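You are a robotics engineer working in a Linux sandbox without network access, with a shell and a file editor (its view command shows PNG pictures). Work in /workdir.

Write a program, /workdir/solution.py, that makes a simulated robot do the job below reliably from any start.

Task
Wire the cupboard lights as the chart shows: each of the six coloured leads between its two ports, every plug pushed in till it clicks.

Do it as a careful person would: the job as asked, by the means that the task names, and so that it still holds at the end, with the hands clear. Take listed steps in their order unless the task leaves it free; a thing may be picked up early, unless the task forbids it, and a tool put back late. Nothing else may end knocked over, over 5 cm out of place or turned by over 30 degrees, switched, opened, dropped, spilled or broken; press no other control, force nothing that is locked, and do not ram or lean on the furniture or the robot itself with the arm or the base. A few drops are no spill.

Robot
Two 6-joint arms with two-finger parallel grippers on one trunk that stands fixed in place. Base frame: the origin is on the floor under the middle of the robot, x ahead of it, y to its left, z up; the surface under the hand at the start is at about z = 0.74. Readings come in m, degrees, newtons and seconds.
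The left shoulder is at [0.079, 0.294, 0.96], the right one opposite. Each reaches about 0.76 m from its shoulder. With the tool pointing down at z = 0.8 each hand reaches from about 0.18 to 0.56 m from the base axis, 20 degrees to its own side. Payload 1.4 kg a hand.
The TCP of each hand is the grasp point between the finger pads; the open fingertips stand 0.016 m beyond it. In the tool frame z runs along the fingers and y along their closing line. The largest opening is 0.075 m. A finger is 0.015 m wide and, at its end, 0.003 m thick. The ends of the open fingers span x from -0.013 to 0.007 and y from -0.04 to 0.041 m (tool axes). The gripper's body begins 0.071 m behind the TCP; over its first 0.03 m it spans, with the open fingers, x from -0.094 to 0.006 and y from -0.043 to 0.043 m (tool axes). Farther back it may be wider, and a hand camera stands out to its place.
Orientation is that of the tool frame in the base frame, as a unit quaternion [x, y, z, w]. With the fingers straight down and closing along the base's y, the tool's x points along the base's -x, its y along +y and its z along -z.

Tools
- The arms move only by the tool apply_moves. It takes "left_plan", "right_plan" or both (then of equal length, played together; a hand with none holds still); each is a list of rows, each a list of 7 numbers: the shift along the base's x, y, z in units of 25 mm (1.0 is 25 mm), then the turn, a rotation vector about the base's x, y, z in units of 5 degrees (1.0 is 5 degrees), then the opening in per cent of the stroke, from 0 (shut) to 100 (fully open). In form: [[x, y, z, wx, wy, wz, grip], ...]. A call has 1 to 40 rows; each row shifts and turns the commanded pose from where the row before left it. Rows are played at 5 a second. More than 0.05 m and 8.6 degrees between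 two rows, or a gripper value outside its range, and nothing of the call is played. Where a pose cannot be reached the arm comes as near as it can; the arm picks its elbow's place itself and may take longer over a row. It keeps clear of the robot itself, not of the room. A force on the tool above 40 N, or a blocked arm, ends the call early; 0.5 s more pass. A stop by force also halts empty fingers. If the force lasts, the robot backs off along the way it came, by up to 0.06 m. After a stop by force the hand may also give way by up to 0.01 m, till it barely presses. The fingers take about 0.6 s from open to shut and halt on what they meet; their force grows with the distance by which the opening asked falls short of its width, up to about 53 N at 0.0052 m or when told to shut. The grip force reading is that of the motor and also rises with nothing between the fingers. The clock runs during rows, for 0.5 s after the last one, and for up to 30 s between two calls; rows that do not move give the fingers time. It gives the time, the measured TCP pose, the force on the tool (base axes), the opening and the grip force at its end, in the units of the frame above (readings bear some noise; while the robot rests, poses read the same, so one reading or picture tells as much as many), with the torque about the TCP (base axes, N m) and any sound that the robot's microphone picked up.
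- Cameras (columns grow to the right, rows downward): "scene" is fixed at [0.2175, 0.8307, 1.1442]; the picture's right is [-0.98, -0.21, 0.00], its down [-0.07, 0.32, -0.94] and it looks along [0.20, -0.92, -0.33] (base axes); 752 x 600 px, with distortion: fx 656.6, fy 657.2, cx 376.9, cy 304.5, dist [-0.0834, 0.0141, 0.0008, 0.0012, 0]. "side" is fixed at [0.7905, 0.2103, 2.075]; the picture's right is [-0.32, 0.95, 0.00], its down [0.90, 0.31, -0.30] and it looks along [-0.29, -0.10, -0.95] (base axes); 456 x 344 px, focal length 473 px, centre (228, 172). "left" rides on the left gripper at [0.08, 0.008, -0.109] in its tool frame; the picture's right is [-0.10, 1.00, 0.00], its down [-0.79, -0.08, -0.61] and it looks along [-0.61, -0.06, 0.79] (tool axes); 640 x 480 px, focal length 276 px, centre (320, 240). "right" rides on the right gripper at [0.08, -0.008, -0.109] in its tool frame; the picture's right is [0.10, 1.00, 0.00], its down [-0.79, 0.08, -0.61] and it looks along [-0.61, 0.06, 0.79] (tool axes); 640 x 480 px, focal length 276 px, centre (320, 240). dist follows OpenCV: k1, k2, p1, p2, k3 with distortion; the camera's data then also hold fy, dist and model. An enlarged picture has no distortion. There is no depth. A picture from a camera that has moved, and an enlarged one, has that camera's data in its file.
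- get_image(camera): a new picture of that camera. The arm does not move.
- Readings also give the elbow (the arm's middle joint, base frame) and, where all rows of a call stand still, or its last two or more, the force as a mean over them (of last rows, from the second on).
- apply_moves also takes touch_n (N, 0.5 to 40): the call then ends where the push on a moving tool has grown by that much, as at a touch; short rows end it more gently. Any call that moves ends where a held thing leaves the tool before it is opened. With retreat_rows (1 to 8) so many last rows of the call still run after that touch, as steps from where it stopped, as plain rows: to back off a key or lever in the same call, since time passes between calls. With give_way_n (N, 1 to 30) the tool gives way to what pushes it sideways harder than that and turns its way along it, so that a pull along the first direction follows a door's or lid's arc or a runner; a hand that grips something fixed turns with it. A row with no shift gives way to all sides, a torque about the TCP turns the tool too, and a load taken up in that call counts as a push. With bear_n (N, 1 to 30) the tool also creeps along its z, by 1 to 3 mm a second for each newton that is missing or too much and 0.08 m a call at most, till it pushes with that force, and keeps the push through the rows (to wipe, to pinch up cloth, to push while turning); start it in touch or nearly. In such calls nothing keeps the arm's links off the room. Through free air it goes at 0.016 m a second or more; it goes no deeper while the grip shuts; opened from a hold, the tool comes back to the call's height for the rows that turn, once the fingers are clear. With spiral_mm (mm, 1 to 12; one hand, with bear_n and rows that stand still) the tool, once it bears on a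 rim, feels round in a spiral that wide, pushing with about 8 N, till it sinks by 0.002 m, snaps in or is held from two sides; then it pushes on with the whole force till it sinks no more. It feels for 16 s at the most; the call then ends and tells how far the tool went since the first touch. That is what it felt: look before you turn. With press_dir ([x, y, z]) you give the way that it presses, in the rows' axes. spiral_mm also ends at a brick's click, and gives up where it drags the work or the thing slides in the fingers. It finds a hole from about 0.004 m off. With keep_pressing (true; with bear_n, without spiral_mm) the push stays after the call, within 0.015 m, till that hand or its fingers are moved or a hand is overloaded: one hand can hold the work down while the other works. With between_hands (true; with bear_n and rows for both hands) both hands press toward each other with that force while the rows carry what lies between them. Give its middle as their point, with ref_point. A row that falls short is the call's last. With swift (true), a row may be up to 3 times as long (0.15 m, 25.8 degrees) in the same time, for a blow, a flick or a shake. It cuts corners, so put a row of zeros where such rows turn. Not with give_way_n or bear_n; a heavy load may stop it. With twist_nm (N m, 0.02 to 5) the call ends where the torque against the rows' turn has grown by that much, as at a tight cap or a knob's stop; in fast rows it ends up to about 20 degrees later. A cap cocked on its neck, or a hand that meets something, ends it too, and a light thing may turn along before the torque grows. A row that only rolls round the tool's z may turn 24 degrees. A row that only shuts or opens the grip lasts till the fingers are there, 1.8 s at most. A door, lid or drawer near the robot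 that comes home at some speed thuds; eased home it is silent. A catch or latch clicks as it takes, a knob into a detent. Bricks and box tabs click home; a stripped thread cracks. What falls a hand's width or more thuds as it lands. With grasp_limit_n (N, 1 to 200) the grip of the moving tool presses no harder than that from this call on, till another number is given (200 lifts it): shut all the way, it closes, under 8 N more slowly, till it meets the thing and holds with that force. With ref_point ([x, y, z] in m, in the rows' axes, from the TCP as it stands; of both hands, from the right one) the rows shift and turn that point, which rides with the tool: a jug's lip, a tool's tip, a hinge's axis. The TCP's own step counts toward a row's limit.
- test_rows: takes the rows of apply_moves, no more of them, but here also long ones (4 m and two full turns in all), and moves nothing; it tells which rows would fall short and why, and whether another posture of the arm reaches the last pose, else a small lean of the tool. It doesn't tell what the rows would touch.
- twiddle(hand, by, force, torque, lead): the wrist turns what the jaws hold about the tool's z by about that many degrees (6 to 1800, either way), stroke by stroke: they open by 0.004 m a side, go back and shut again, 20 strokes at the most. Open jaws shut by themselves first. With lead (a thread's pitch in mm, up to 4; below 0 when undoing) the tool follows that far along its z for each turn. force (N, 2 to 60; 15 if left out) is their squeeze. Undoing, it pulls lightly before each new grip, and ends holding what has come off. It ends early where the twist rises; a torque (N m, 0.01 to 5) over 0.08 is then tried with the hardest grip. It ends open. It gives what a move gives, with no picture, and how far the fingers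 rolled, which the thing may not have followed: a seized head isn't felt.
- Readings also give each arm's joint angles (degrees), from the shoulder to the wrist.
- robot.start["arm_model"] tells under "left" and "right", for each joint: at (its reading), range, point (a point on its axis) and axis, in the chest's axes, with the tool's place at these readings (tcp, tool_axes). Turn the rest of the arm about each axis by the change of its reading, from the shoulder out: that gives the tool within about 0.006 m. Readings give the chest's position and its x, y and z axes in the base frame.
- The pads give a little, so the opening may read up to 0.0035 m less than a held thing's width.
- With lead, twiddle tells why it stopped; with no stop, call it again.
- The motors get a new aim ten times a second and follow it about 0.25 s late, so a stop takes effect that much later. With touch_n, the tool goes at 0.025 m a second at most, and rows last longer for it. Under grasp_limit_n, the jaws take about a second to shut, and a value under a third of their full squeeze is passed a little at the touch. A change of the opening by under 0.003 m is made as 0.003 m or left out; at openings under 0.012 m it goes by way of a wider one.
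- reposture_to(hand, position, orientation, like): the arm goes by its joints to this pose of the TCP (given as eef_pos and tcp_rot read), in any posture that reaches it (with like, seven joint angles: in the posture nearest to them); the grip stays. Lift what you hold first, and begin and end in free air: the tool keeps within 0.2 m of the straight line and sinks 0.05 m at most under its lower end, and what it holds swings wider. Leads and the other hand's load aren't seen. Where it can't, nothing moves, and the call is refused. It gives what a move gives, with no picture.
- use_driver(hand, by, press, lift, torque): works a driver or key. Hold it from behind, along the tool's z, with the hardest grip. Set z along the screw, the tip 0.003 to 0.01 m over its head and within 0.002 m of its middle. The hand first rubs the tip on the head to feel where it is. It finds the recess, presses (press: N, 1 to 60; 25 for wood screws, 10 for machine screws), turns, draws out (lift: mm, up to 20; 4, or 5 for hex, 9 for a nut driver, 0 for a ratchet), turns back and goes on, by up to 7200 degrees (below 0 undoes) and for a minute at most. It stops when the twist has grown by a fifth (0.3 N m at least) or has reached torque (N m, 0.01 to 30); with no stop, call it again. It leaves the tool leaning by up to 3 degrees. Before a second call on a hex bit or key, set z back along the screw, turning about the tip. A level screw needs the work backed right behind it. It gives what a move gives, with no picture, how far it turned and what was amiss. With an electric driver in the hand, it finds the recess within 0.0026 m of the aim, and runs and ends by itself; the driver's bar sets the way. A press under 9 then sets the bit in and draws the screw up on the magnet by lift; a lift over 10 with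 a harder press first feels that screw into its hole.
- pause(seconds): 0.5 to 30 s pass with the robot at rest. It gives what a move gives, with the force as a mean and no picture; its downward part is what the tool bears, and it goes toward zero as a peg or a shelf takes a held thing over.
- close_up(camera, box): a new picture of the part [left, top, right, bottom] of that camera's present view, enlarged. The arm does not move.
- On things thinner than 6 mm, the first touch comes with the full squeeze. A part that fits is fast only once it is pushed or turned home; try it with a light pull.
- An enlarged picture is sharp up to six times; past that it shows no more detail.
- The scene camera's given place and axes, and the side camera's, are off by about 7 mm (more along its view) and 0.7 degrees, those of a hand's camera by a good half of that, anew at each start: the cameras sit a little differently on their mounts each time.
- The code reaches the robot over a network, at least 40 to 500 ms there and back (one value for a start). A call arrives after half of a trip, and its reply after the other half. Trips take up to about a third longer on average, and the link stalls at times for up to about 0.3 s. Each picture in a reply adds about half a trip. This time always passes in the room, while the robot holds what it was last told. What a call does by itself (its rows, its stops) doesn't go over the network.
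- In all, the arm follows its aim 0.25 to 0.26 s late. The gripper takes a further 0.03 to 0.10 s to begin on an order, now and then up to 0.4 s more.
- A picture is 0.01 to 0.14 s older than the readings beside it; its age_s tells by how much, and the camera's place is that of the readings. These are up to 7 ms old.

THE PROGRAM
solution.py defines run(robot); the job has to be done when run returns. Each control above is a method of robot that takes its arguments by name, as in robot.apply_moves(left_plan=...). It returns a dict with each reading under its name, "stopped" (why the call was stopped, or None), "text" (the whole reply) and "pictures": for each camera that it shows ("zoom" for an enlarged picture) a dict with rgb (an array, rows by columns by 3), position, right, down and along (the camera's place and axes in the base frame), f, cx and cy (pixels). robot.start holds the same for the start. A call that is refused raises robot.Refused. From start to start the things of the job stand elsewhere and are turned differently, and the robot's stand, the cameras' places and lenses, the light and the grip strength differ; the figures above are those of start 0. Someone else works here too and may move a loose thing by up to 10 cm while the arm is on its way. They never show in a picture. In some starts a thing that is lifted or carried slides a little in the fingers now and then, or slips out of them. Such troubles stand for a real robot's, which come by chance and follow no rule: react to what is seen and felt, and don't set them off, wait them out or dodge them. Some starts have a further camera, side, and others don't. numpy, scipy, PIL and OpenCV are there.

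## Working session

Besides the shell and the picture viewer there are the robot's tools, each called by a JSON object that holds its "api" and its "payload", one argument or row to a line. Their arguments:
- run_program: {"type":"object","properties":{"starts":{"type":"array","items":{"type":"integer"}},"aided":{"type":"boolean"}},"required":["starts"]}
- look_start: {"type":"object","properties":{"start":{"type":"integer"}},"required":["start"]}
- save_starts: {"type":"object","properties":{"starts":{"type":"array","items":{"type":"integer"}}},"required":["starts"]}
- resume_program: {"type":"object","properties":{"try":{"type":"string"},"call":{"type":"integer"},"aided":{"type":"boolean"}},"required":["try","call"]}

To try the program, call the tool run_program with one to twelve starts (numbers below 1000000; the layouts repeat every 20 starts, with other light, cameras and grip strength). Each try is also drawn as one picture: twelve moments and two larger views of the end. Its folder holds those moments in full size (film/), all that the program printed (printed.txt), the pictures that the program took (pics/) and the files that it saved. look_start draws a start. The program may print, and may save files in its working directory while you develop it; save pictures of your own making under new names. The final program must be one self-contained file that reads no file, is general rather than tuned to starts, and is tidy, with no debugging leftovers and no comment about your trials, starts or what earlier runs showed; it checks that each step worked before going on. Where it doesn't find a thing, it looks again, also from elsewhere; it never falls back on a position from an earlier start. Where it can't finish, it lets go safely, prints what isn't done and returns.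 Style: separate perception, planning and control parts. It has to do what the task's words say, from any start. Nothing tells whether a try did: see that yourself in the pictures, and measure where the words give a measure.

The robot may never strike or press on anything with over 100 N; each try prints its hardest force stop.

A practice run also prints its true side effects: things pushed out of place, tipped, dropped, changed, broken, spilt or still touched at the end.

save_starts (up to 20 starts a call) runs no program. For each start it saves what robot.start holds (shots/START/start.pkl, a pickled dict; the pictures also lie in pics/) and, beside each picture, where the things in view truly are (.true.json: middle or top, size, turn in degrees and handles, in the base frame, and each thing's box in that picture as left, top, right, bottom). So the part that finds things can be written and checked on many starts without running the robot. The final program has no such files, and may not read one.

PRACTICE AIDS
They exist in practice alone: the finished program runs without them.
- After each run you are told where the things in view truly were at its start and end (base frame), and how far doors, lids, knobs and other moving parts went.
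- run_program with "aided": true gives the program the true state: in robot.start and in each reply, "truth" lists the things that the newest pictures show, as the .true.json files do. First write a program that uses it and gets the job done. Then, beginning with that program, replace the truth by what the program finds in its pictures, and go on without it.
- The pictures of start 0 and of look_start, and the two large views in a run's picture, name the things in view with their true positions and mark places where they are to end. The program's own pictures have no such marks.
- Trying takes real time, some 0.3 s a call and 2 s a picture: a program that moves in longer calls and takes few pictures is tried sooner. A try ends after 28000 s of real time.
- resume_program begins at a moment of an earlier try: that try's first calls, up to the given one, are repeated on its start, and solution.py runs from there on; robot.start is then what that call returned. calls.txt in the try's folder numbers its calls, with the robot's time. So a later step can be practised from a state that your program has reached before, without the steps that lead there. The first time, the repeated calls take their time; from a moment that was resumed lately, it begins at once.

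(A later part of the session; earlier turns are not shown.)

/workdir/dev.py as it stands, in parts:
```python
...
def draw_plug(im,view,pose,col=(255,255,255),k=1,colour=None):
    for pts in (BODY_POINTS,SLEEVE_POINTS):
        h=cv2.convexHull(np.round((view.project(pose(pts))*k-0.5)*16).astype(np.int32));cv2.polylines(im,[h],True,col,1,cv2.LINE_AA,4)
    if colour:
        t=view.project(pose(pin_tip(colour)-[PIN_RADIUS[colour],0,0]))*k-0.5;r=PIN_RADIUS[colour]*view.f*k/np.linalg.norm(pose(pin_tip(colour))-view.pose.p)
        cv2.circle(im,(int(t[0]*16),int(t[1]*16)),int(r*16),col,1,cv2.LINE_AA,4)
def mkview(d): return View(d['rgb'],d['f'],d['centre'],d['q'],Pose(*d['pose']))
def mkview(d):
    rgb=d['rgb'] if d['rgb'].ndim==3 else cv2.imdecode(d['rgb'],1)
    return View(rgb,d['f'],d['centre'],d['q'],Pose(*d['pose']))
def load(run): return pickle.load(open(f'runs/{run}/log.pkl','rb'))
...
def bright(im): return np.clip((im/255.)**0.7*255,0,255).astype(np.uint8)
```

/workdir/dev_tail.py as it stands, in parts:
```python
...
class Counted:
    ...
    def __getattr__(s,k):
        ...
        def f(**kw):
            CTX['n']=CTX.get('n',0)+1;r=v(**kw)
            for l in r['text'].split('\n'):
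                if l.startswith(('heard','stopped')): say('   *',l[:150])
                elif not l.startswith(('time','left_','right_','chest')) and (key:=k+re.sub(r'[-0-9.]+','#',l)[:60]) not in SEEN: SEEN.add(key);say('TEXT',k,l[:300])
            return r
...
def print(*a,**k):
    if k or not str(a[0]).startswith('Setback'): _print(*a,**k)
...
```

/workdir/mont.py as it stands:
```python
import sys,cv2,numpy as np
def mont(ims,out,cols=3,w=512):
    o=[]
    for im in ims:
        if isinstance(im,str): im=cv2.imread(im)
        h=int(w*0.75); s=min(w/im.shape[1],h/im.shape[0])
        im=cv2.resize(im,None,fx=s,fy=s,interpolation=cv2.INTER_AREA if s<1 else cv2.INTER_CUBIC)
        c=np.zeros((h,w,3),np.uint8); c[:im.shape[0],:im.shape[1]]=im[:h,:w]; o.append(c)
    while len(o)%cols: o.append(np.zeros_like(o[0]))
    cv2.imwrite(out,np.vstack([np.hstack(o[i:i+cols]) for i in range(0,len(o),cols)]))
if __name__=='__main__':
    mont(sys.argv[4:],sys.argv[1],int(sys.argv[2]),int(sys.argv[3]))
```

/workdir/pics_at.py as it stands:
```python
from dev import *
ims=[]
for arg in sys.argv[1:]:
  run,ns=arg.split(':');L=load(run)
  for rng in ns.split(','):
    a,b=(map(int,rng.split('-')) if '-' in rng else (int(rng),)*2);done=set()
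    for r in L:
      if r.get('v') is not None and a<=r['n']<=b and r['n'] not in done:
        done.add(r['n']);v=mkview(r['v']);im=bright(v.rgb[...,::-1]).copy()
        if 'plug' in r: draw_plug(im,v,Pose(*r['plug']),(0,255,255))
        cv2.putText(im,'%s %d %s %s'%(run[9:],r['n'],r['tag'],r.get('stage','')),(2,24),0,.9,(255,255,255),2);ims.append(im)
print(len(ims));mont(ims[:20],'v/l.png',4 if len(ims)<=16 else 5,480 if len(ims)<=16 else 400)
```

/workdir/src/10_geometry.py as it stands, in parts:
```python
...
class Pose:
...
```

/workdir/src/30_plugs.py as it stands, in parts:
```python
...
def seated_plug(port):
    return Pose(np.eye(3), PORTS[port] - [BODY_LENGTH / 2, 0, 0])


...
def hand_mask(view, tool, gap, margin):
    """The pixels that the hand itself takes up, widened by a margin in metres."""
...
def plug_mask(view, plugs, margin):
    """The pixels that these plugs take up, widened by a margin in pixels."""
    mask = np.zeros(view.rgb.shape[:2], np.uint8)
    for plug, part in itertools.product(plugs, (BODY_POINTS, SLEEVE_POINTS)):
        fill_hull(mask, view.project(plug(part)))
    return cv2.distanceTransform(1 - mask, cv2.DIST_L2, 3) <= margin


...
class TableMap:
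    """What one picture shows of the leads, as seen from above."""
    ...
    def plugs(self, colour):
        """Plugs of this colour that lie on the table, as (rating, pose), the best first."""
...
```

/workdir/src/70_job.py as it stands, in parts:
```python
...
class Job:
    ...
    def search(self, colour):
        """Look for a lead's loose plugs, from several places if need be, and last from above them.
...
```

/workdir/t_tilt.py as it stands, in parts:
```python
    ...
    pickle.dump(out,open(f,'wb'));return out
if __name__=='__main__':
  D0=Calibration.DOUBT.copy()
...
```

```bash
cd /workdir; python summ.py 017_start12 | cut -c1-220; grep -h TEXT runs/017_start*/log.txt | sed 's/^\[[0-9]*\]//' | sed 's/[-0-9.]\+/#/g' | sort | uniq -c | sort -rn | cut -c1-330 | head -20
```

```text
== 017_start12
[21] CAL finger seat [-4.7 -0.2 7.9] hand [1.3 -0.2 -5.7] board [0.549 0.285 0.739 -0.0052] offs [0. -0. 0.4 -2.5 1. 6.]
[44] CAL finger seat [-2.7 0.3 2.4] hand [1.2 0.4 -4.6] board [0.5517 0.2896 0.7381 0.0012] offs [0. 0.1 0.2 -3.2 0.5 -4.1]
[49] left black -93,-103,13 cost 0.24 z-0. ->0 |f1.3,-0.1 p-1.4 s1.0 m[3.7 0.4 1.5] <a> 8.3 10.4 13.4 OK20
[74] left black -51,-164,-21 cost 0.30 z0.7 ->2 |f1.6,0.4 p0.5 s1.0 m[5.6 0.6 1.4] <b> 9. 10.3 11.1 14.1 OK24
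[103] right purple -102,-551,2 cost 0.19 z0.7 ->11 |f1.6,0.6 p0. s1.0 m[3.7 1.1 1.2] <c> 5.8 7.6 10.6 OK20
[128] right purple -102,-491,37 cost 0.32 z0.2 ->8 |f0.8,0.3 p0.1 s1.0 m[4.3 -1.4 0.8] <a> 6.2 7.2 10.8 OK20
[155] right green -193,-502,-28 cost 0.03 z0.7 ->9 |f0.8,0.3 p0.3 s1.0 m[5.6 -0.7 1.4] <b> 7.7 8.6 12.2 OK20
[183] DRAG right green at [-154.3 -451.1 2.4] yaw 27 open 14.6 to [-163.3 -388.8 2.3] yaw 6 z1. gap0.002 <gap 0.002>
[196] right green -113,-386,40 along -11 open 26 cost 0.43 z0.4 ->6 |f1.4,0.2 p0.1 s1.0 m[7.8 -2.4 0.4] <c> 10. 11.8 OK16
[221] right yellow -100,-342,13 cost 0.35 z12.6 gap0.0259 
   !! [231] SETBACK yellow the fingers have met something on the way down
 
   !! [235] SETBACK yellow the yellow plug can be neither taken nor dragged
 
   !! [239] SETBACK yellow the yellow plug can be neither taken nor dragged
 
   !! [243] SETBACK yellow the yellow plug can be neither taken nor dragged
[247] left blue -72,-252,-42 cost 0.19 z0.8 ->5 |f1.4,0.4 p-0.6 s1.0 m[3.8 0.5 1.] <a> 4.1 4. 4.5 5.4 8.7 OK28
[281] DRAG left blue at [-80.5 -147.6 2.3] yaw 12 open 14.6 to [-158.3 -226.8 2.3] yaw 0 z0.8 gap0.0025 <gap 0.0025>
[295] left blue -125,-141,79 along -6 open 21 cost 0.50 z1.4 ->4 |f0.2,1.7 p1.4 s1.0 m[6.6 0.6 1.3] <b> 7. 7.7 8.4 10.1 12. OK28
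[323] left red -61,-44,16 cost 0.03 z0.5 ->3 |f1.5,0. p-1.3 s1.0 m[3.5 -0.3 1.2] <c> 4.7 5.6 9.3 OK20
[349] left red -74,13,41 cost 0.21 z0.1 ->1 |f1.7,-0.2 p-0.3 s1.0 m[4.7 0.2 0.9] <a> 6.3 7.2 9.7 OK20 
   !! [380] SETBACK yellow the yellow plug can be neither taken nor dragged
 
   !! [384] SETBACK yellow the yellow plug can be neither taken nor dragged
 
   !! [388] SETBACK yellow the yellow plug can be neither taken nor dragged
 
   !! [392] SETBACK yellow the yellow plug can be neither taken nor dragged
 
   !! [396] SETBACK yellow the yellow plug can be neither taken nor dragged
 
   !! [400] SETBACK yellow the yellow plug can be neither taken nor dragged
[405] CHECK 4 {7}
[408] CHECK 7 {7}
[410] CHECK 10 {10}
[411] END cpu 36 time 850.8
     10  TEXT get_image taken
     10  TEXT close_up # times; it has an f, cx and cy of its own
     10  TEXT apply_moves right joints allow a turn about the tool's z of: [#, #]
     10  TEXT apply_moves left joints allow a turn about the tool's z of: [#, #]
```

```bash
cd /workdir && for s in 1 2 4 7 9 10 13 14 15; do echo "== $s"; python summ.py 017_start$s/ 2>/dev/null | head -0; grep -h -E "SETBACK|DRAG|regain|ANEW|lost|stopped|thud|pop" runs/017_start$s/log.txt | cut -c1-150; done; cat > t_var.py <<'E'
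import sys,glob,re,collections
R=collections.defaultdict(list)
for pat in sys.argv[1:]:
  for path in sorted(glob.glob(f'runs/{pat}*/log.txt')):
    cur=None;row=collections.defaultdict(list)
    for l in open(path):
        m=re.search(r'NOTE ([abc])$',l)
        if m:
            if cur: row[cur].append('X')
            cur=m.group(1);p=0
        elif cur and ' push ' in l and float(l.split()[2])>5: p=int(float(l.split()[2]))
        elif cur and 'SEATED' in l: row[cur].append(p);cur=None
    print(path.split('/')[1],dict(sorted(row.items())))
E
python t_var.py 017
```

```text
== 1
[235] DRAG left red at [-79.  -36.8   2.3] yaw 42 open 14.6 to [-137.7 -109.     2.4] yaw 13
[308] DRAG right green at [ -35.3 -456.9    7.9] yaw -18 open 23.7 to [-128.  -368.6    7.9] yaw -0
== 2
[140] DRAG left black at [ -82.1 -165.2    2.1] yaw -34 open 14.6 to [-147.7 -141.3    2.3] yaw -5
[265] DRAG right yellow at [ -51.8 -376.1    2.4] yaw 46 open 14.6 to [-107.9 -392.5    2.4] yaw 11
== 4
[234] DRAG left red at [-80.1   2.7   3. ] yaw 38 open 19.0 to [-124.   -73.2    2.9] yaw 0
[243] SETBACK red the fingers have missed the red lead
[248] DRAG left red at [-85.2  -3.4   2.4] yaw 48 open 14.6 to [-137.   -76.9    2.4] yaw 20
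[274] SETBACK red the fingers have met something on the way down
[289] SETBACK red the fingers have met something on the way down
[296] DRAG right red at [-125.5   16.5    2.9] yaw 90 open 23.7 to [-97.  -96.7   2.9] yaw 0
[304] SETBACK red the fingers have met something on the way down
[333] DRAG right green at [ -41.  -534.9    2.9] yaw -23 open 19.0 to [-109.  -483.8    2.9] yaw -0
[424] DRAG left red at [-126.7    3.1    0. ] yaw 94 open 23.7 to [-97.  -96.8  -0. ] yaw 0
[439] DRAG left red at [-49.3 -41.1   6.6] yaw 53 open 23.7 to [-112.   -19.3    6.5] yaw 0
== 7
[53] DRAG right green at [-125.4 -460.1    2.9] yaw -22 open 23.7 to [ -97.  -486.7    2.9] yaw -0
[255] NOTE lost from hover
[255] DRAG left red at [-78.  -25.2   2.4] yaw 28 open 14.6 to [-138.2  -84.2    2.5] yaw -2
== 9
[182] DRAG left black at [ -61.9 -173.9    2.3] yaw -2 open 14.6 to [-108.3 -145.7    2.3] yaw 0
[300] DRAG right purple at [ -74.4 -510.9    7.9] yaw 26 open 23.7 to [ -83.  -429.     7.9] yaw 0
[370] DRAG right yellow at [ -41.1 -366.7    2.9] yaw 39 open 19.0 to [-109.  -388.5    2.9] yaw 0
[378] SETBACK yellow the fingers have met something on the way down
[383] DRAG right yellow at [ -42.2 -367.4    2.9] yaw 38 open 19.0 to [-124.  -390.3    2.9] yaw 0
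[391] SETBACK yellow the fingers have met something on the way down
[396] DRAG right yellow at [ -41.6 -367.5    2.9] yaw 38 open 19.0 to [-124.  -389.5    2.9] yaw 0
[404] SETBACK yellow the fingers have met something on the way down
[409] DRAG right yellow at [ -58.8 -384.1    2.4] yaw 34 open 14.6 to [-117.9 -396.     2.3] yaw 3
== 10
[183] DRAG left blue at [ -97.9 -221.7    2.2] yaw 23 open 14.6 to [-138.6 -237.5    2.4] yaw 0
[252] DRAG left black at [-105.9  -99.7    7.9] yaw 11 open 23.7 to [-113.    -7.9    7.9] yaw -0
== 13
[238] SETBACK black no black plug is to be seen
[244] SETBACK black no black plug is to be seen
[250] SETBACK black no black plug is to be seen
[256] SETBACK black no black plug is to be seen
[261] DRAG left black at [ -40.8 -153.9    2.9] yaw 38 open 19.0 to [-109.  -150.3    2.9] yaw -0
[354] DRAG right purple at [-141.1 -526.3    7.9] yaw 68 open 23.7 to [-118.6 -541.3    7.9] yaw 80
[372] DRAG right purple at [-176.1 -554.4    1.6] yaw -97 open 23.7 to [-142.5 -531.2    1.5] yaw -20
[415] DRAG right purple at [-114.9 -518.6    7.9] yaw -80 open 23.7 to [-113.  -614.3    7.9] yaw -0
== 14
[154] NOTE lost from hover
[154] SETBACK red the red plug is not where it was
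[185] DRAG left red at [-60.8 -29.2   2.9] yaw 50 open 23.7 to [-113.  -109.1    2.9] yaw 0
[306] DRAG right yellow at [ -41.8 -370.6    2.9] yaw 39 open 19.0 to [ -94.  -395.     2.9] yaw 0
[314] SETBACK yellow the fingers have met something on the way down
[321] DRAG right yellow at [ -41.5 -371.     2.9] yaw 40 open 19.0 to [-109.  -394.     2.9] yaw 0
[329] SETBACK yellow the fingers have met something on the way down
[336] DRAG right yellow at [ -38.6 -367.8    2.9] yaw 38 open 19.0 to [ -94.  -394.     2.9] yaw 0
[344] SETBACK yellow the fingers have met something on the way down
[402] DRAG right yellow at [ -70.8 -390.7    2.3] yaw 32 open 14.6 to [-143.  -400.     2.4] yaw 3
== 15
[233] DRAG left red at [-75.7 -40.9   2.3] yaw 43 open 14.6 to [-137.7 -114.4    2.4] yaw 13
[252] NOTE lost from hover
[252] SETBACK red the red plug is not where it was
[309] DRAG right green at [ -59.3 -536.1    7.9] yaw -32 open 23.7 to [ -98.  -481.7    7.9] yaw -0
017_start1 {'a': [16, 20, 16, 24], 'b': [20, 16, 20, 16], 'c': [20, 12, 20, 24]}
017_start10 {'a': [24, 12, 24, 20], 'b': [16, 20, 16, 24], 'c': [20, 16, 16, 16]}
017_start12 {'a': [20, 20, 28, 20], 'b': [24, 20, 28], 'c': [20, 16, 20]}
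017_start13 {'a': [16, 24, 16, 16], 'b': [20, 24, 20, 24], 'c': [24, 20, 24, 24]}
017_start14 {'a': [20, 16, 12, 16], 'b': [24, 16, 20, 28], 'c': [16, 20, 20, 20]}
017_start15 {'a': [16, 16, 20, 20], 'b': [12, 24, 12, 16], 'c': [20, 20, 20, 16]}
017_start2 {'a': [20, 20, 16, 24], 'b': [24, 16, 16, 20], 'c': [16, 16, 24, 24]}
017_start4 {'a': [20, 16, 16, 16], 'b': [20, 16, 16, 24], 'c': [24, 20, 20, 16]}
017_start7 {'a': [24, 16, 24, 24], 'b': [24, 16, 20, 20], 'c': [16, 16, 24, 24]}
017_start9 {'a': [20, 16, 24, 28], 'b': [24, 24, 16, 20], 'c': [20, 20, 20, 20]}
```

```bash
cd /workdir && python pics_at.py 017_start12:215-235,378-381
```

```text
9
```

View /workdir/v/l.png

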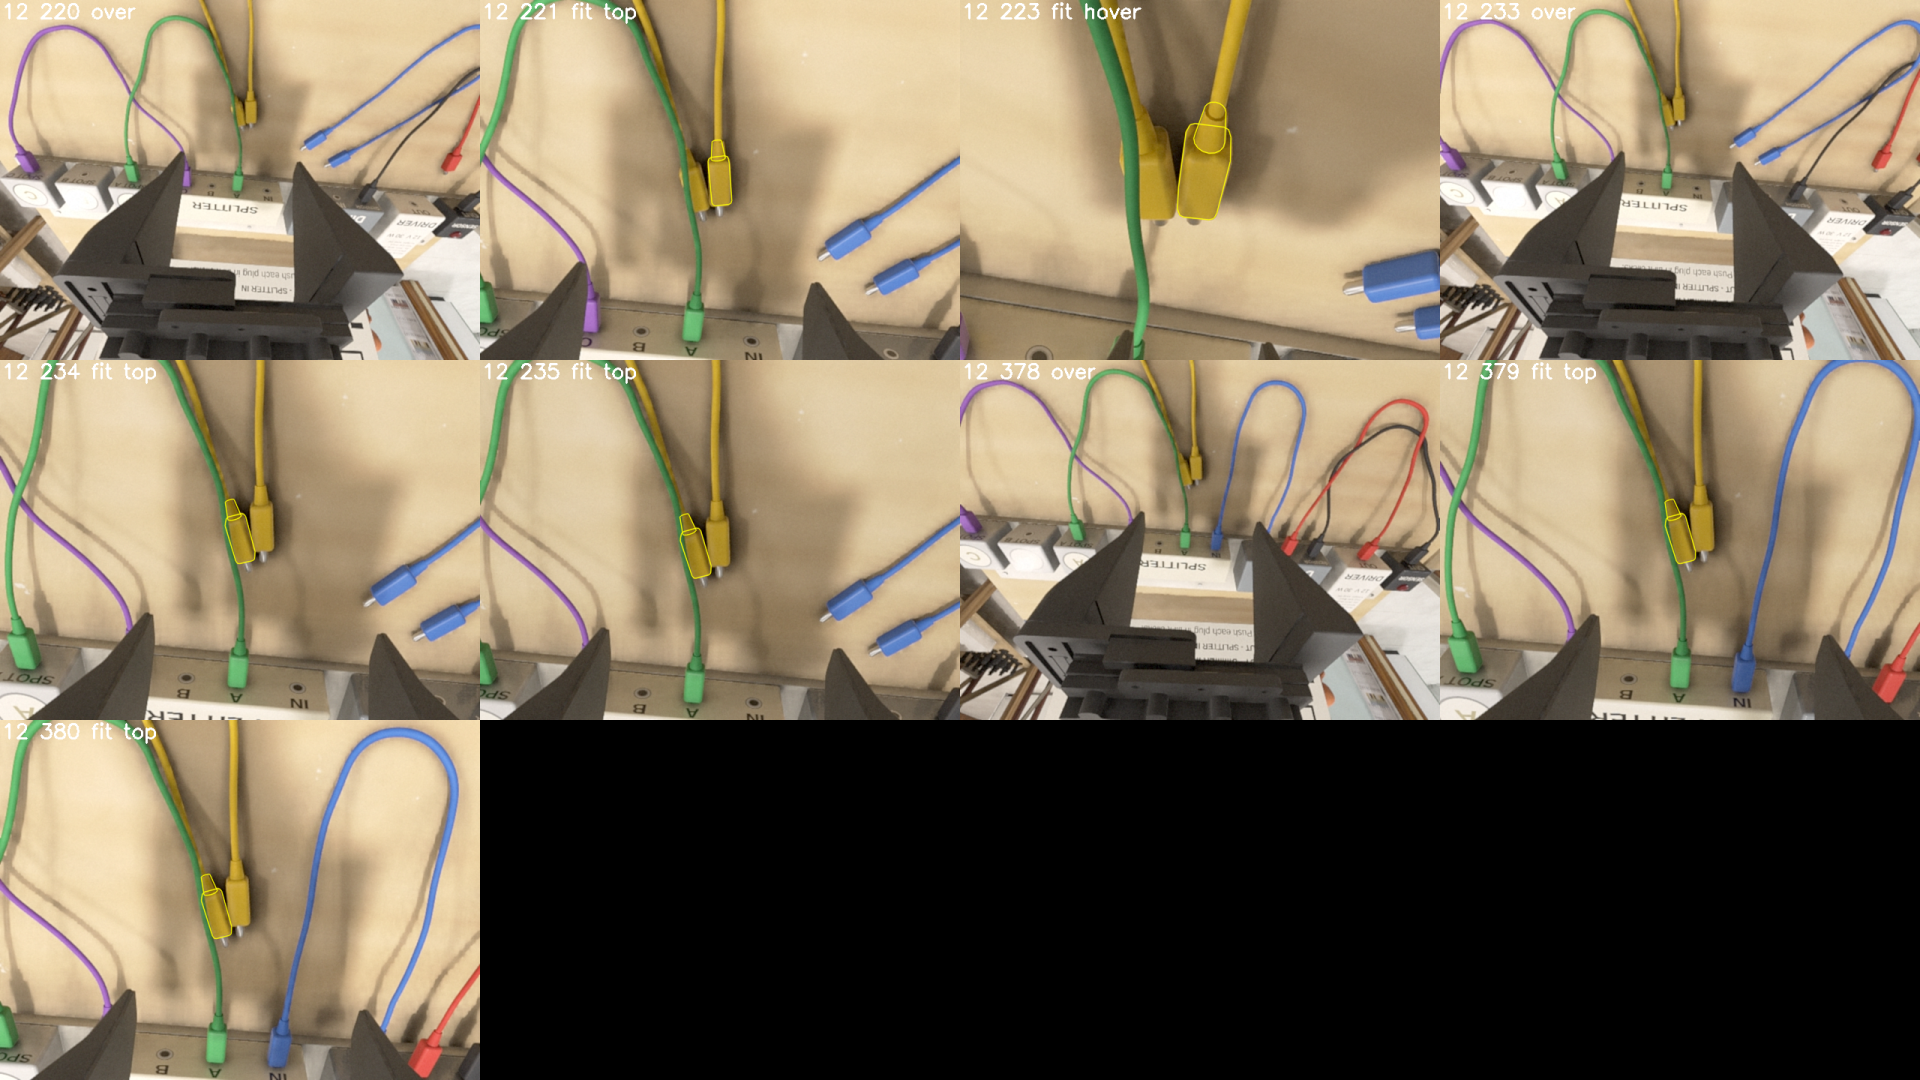

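```bash
cd /workdir && python pics_at.py 017_start4:233-237,264-268,279-281,294-298 017_start9:369-373 017_start14:305-309 017_start13:232-233,260-263; grep -A9 -E "^\[(26[3-7]|296)\] (PICK|DRAG)" runs/017_start4/log.txt | cut -c1-130; grep -A9 -E "^\[370\] (PICK|DRAG)" runs/017_start9/log.txt | cut -c1-130
```

```text
7
[264] PICK right red -124,-5,94 along -9 open 26 cost 0.03
[266]   fit hover [0.1 0.4 0. ] [0.1 0.  0.7] support 0.0 1.0
[268]    steer err [1.8 0.3 1.2] z 39.1
[269]    steer err [0.2 0.9 2.1] z 35.1
[270]    steer err [1.3 0.9 4. ] z 20.1
[271]    steer err [0.4 1.1 6.9] z 17.1
[272]    steer err [0.7 0.7 6.6] z 17.1
[272]   hold err [0.7 0.7 6.6] gap 0.0259 fr [0.2 0.9 0.2 0.1 0.2 0.3] sag [ 0.   0.2 -0.4 -0.  -0.   0.1]
[274] SETBACK red the fingers have met something on the way down
[277] over left x -234 y -6 red:-123,-6,90 green:-35,-544,0;-42,-481,0 purple:-118,-608,-10;-134,-668,-20
--
[296] DRAG right red at [-125.5   16.5    2.9] yaw 90 open 23.7 to [-97.  -96.7   2.9] yaw 0
[298]    steer err [ 0.5 -1.  -4.7] z 39.1
[299]    steer err [ 1.   1.3 -2.5] z 35.1
[300]    steer err [0.3 0.  4.8] z 20.1
[301]    steer err [1.5 0.1 7.3] z 17.1
[302]    steer err [0.5 0.7 7.7] z 17.1
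[302]   hold err [0.5 0.7 7.7] gap 0.0241 fr [0.3 0.8 0.5 0.2 0.2 0.3] sag [ 0.1 -0.5 -0.1 -0.1 -0.   0.1]
[304] SETBACK red the fingers have met something on the way down
[306] over right x -200 y -512 red:-124,-7,90 green:-34,-483,0;-33,-545,0 purple:-134,-668,-10;-119,-610,-20
[307]   fit top [0.6 0.  0. ] [-0.2 -0.  -0.5] support 0.7 1.0
[370] DRAG right yellow at [ -41.1 -366.7    2.9] yaw 39 open 19.0 to [-109.  -388.5    2.9] yaw 0
[372]    steer err [-2.1  0.7  4.8] z 39.1
[373]    steer err [-1.3  0.6  4.6] z 35.1
[374]    steer err [-0.6  3.  13.8] z 20.1
[375]    steer err [-0.2  2.9 15.8] z 17.1
[376]    steer err [-0.5  3.6 15.3] z 17.1
[376]   hold err [-0.5  3.6 15.3] gap 0.0187 fr [0.2 1.1 0.5 0.7 0.4 0.5] sag [ 0.2  0.3 -0.2 -0.3  0.3  0.3]
[378] SETBACK yellow the fingers have met something on the way down
[380] over right x -200 y -358 yellow:-37,-360,40
[381]   fit top [-0.4 -0.3  0. ] [ 0.  0. -2.] support 0.0 0.2
```

View /workdir/v/l.png

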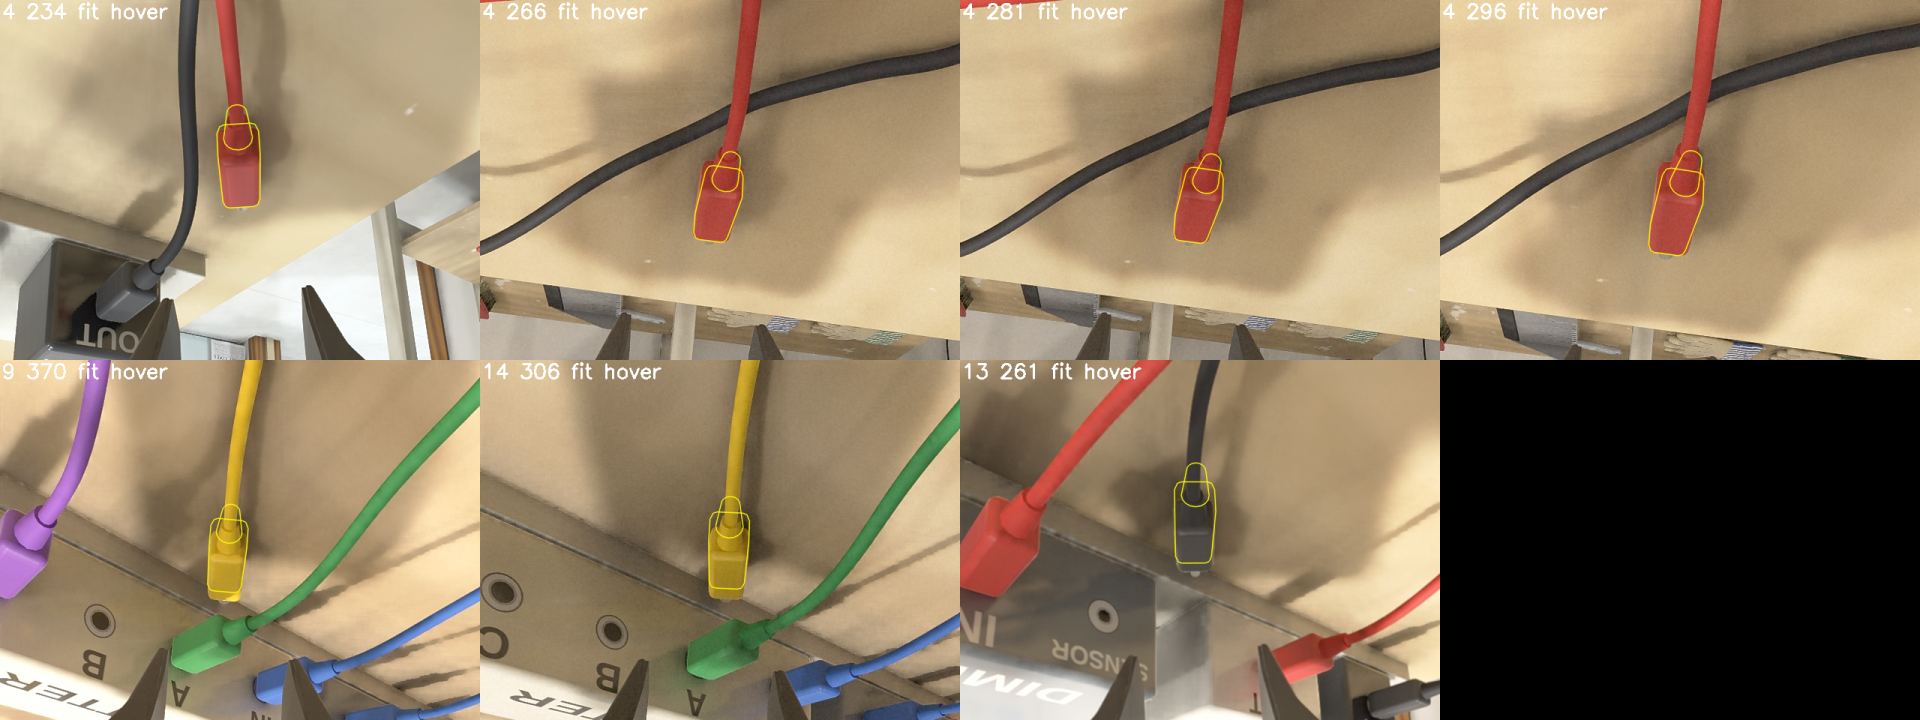

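```bash
cd /workdir && sed -n '/^\[20[0-9]\] PICK/,$p' runs/017_start13/log.txt | grep -E "over|PICK|SETBACK|DRAG|SEATED" | head -30 | cut -c1-150; python pics_at.py 017_start13:228-259
```

```text
[209] PICK left black -119,-117,38 along -9 open 26 cost 0.24
[211]   fit hover [ 0.2 -0.1 -0. ] [-0.   0.1 -1.5] support 0.3 1.0
[230]   SEATED 0 tries 1
[234] over left x -200 y -155 green:-117,-447,40;-99,-506,40 purple:-148,-591,-40;-184,-637,-40
[236] over left x -300 y -35 black:-304,-121,-90 green:-117,-447,40;-99,-506,40 purple:-148,-591,-40;-184,-637,-40
[238] over left x -330 y -121 green:-117,-447,40;-99,-506,40 purple:-148,-591,-40;-184,-637,-40
[238] SETBACK black no black plug is to be seen
[240] over left x -224 y -160 green:-117,-447,40;-99,-506,40 purple:-148,-591,-40;-184,-637,-40
[242] over left x -300 y -40 black:-304,-122,-90 green:-117,-447,40;-99,-506,40 purple:-148,-591,-40;-184,-637,-40
[244] over left x -330 y -122 green:-117,-447,40;-99,-506,40 purple:-148,-591,-40;-184,-637,-40
[244] SETBACK black no black plug is to be seen
[246] over left x -224 y -160 green:-117,-447,40;-99,-506,40 purple:-148,-591,-40;-184,-637,-40
[248] over left x -300 y -40 black:-304,-124,-90 green:-117,-447,40;-99,-506,40 purple:-148,-591,-40;-184,-637,-40
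[250] over left x -330 y -124 green:-117,-447,40;-99,-506,40 purple:-148,-591,-40;-184,-637,-40
[250] SETBACK black no black plug is to be seen
[252] over left x -224 y -160 green:-117,-447,40;-99,-506,40 purple:-148,-591,-40;-184,-637,-40
[254] over left x -300 y -40 black:-304,-123,-90 green:-117,-447,40;-99,-506,40 purple:-148,-591,-40;-184,-637,-40
[256] over left x -330 y -123 green:-117,-447,40;-99,-506,40 purple:-148,-591,-40;-184,-637,-40
[256] SETBACK black no black plug is to be seen
[258] over left x -224 y -160 black:-27,-140,50 green:-117,-447,40;-99,-506,40 purple:-148,-591,-40;-184,-637,-40
[261]   fit hover [3.2 1.8 0. ] [ 0.1  0.  -2.2] support 0.0 0.0
[261] DRAG left black at [ -40.8 -153.9    2.9] yaw 38 open 19.0 to [-109.  -150.3    2.9] yaw -0
[273] over left x -200 y -150 black:-69,-158,20 green:-117,-447,40;-99,-506,40 purple:-148,-591,-40;-184,-637,-40
[274] PICK left black -70,-159,21 along -9 open 26 cost 0.36
[276]   fit hover [ 0.5 -0.5 -0. ] [ 0.   0.  -3.5] support 0.0 0.9
[294]   SEATED 2 tries 1
[299] over right x -227 y -477 green:-116,-443,40;-99,-506,40 purple:-183,-637,-40;-149,-589,-40
[300] PICK right green -116,-444,38 along -11 open 26 cost 0.38
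[302]   fit hover [ 0.9 -0.   0. ] [ 0.1 -0.1 -2.4] support 0.7 1.0
[322]   SEATED 6 tries 1
14
```

View /workdir/v/l.png

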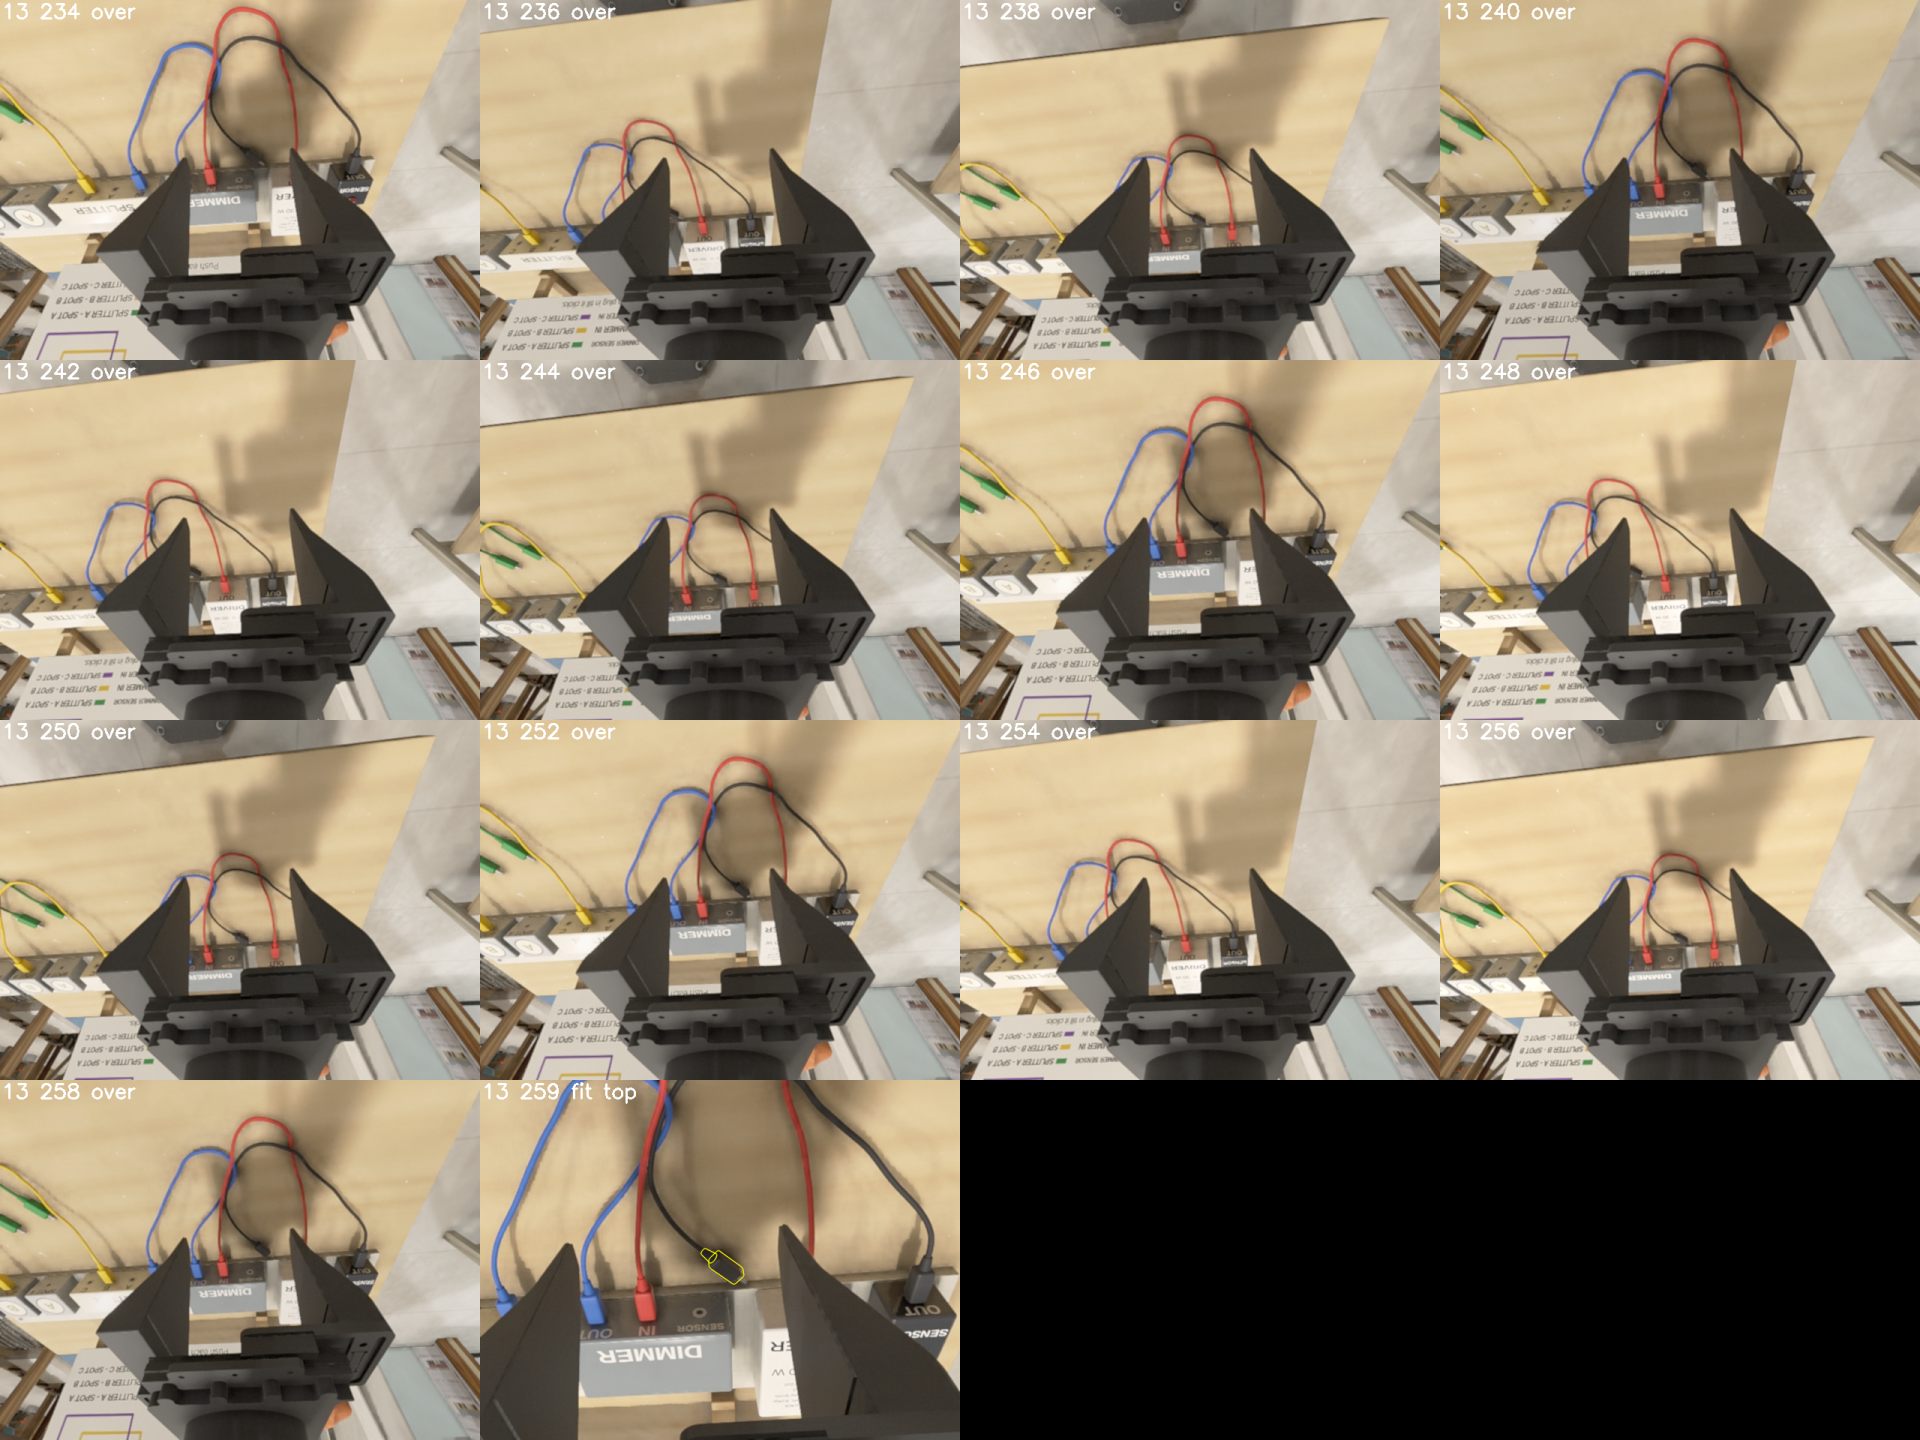

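```bash
cd /workdir && cat > t_rate.py <<'E'
from dev import *
def table_of(e):
    v=mkview(e['v']);tool=Pose(*e['tool']);seated=e.get('seated',[])
    hid=hand_mask(v,tool,e['gap'],0.003)|plug_mask(v,[seated_plug(p) for p in seated],0.003*v.f/0.3)
    return TableMap(v,hid,e['table'])
if __name__=='__main__':
  ims=[]
  for arg in sys.argv[1:]:
    run,colour,ns=arg.split(':');ns=list(map(int,ns.split(',')));seated=[]
    for e in load(run):
        seated=e.get('seated',seated)
        if e['n'] in ns and e.get('v') is not None:
            ns.remove(e['n']);e['seated']=seated;T=table_of(e);m=T.plugs(colour)
            print(run,e['n'],e['tag'],' '.join('%.2f@%.0f,%.0f,%.0f'%(r,p.p[0]*1e3,p.p[1]*1e3,p.yaw) for r,p in m[:4]))
            im=cv2.cvtColor(np.uint8(255*T.picture_shares[colour]),cv2.COLOR_GRAY2BGR)//2+bright(T.view.rgb[...,::-1])//2
            for r,p in m[:3]: draw_plug(im,T.view,p,(0,255,255) if r>.4 else (0,0,255))
            cv2.putText(im,'%s %d'%(run[9:],e['n']),(2,24),0,.9,(255,255,255),2);ims.append(im)
  mont(ims,'v/l.png',3,640)
E
python t_rate.py 017_start13:black:234,236,240,258,259,261 017_start9:yellow:367,368,370 017_start12:yellow:220,233,234
```

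```text
017_start13 234 over 0.39@-29,-149,-130
017_start13 236 over 0.55@-304,-121,-90
017_start13 240 over 0.39@-27,-140,50
017_start13 258 over 0.41@-27,-140,50
017_start13 259 fit 0.51@-26,-140,50
017_start13 261 fit 0.60@-29,-144,40
017_start9 367 over 0.61@-36,-358,40 0.40@-66,-383,-140 0.39@-90,-396,-150 0.39@-116,-418,20
017_start9 368 fit 0.58@-37,-359,40 0.39@-93,-398,-150 0.39@-65,-383,-140
017_start9 370 fit 0.68@-31,-358,40
017_start12 220 over 0.65@-101,-342,10 0.43@-183,-396,-150
017_start12 233 over 0.65@-101,-341,10 0.64@-90,-355,20 0.38@-178,-394,-150
017_start12 234 fit 0.62@-91,-355,20 0.43@-158,-347,-180
```

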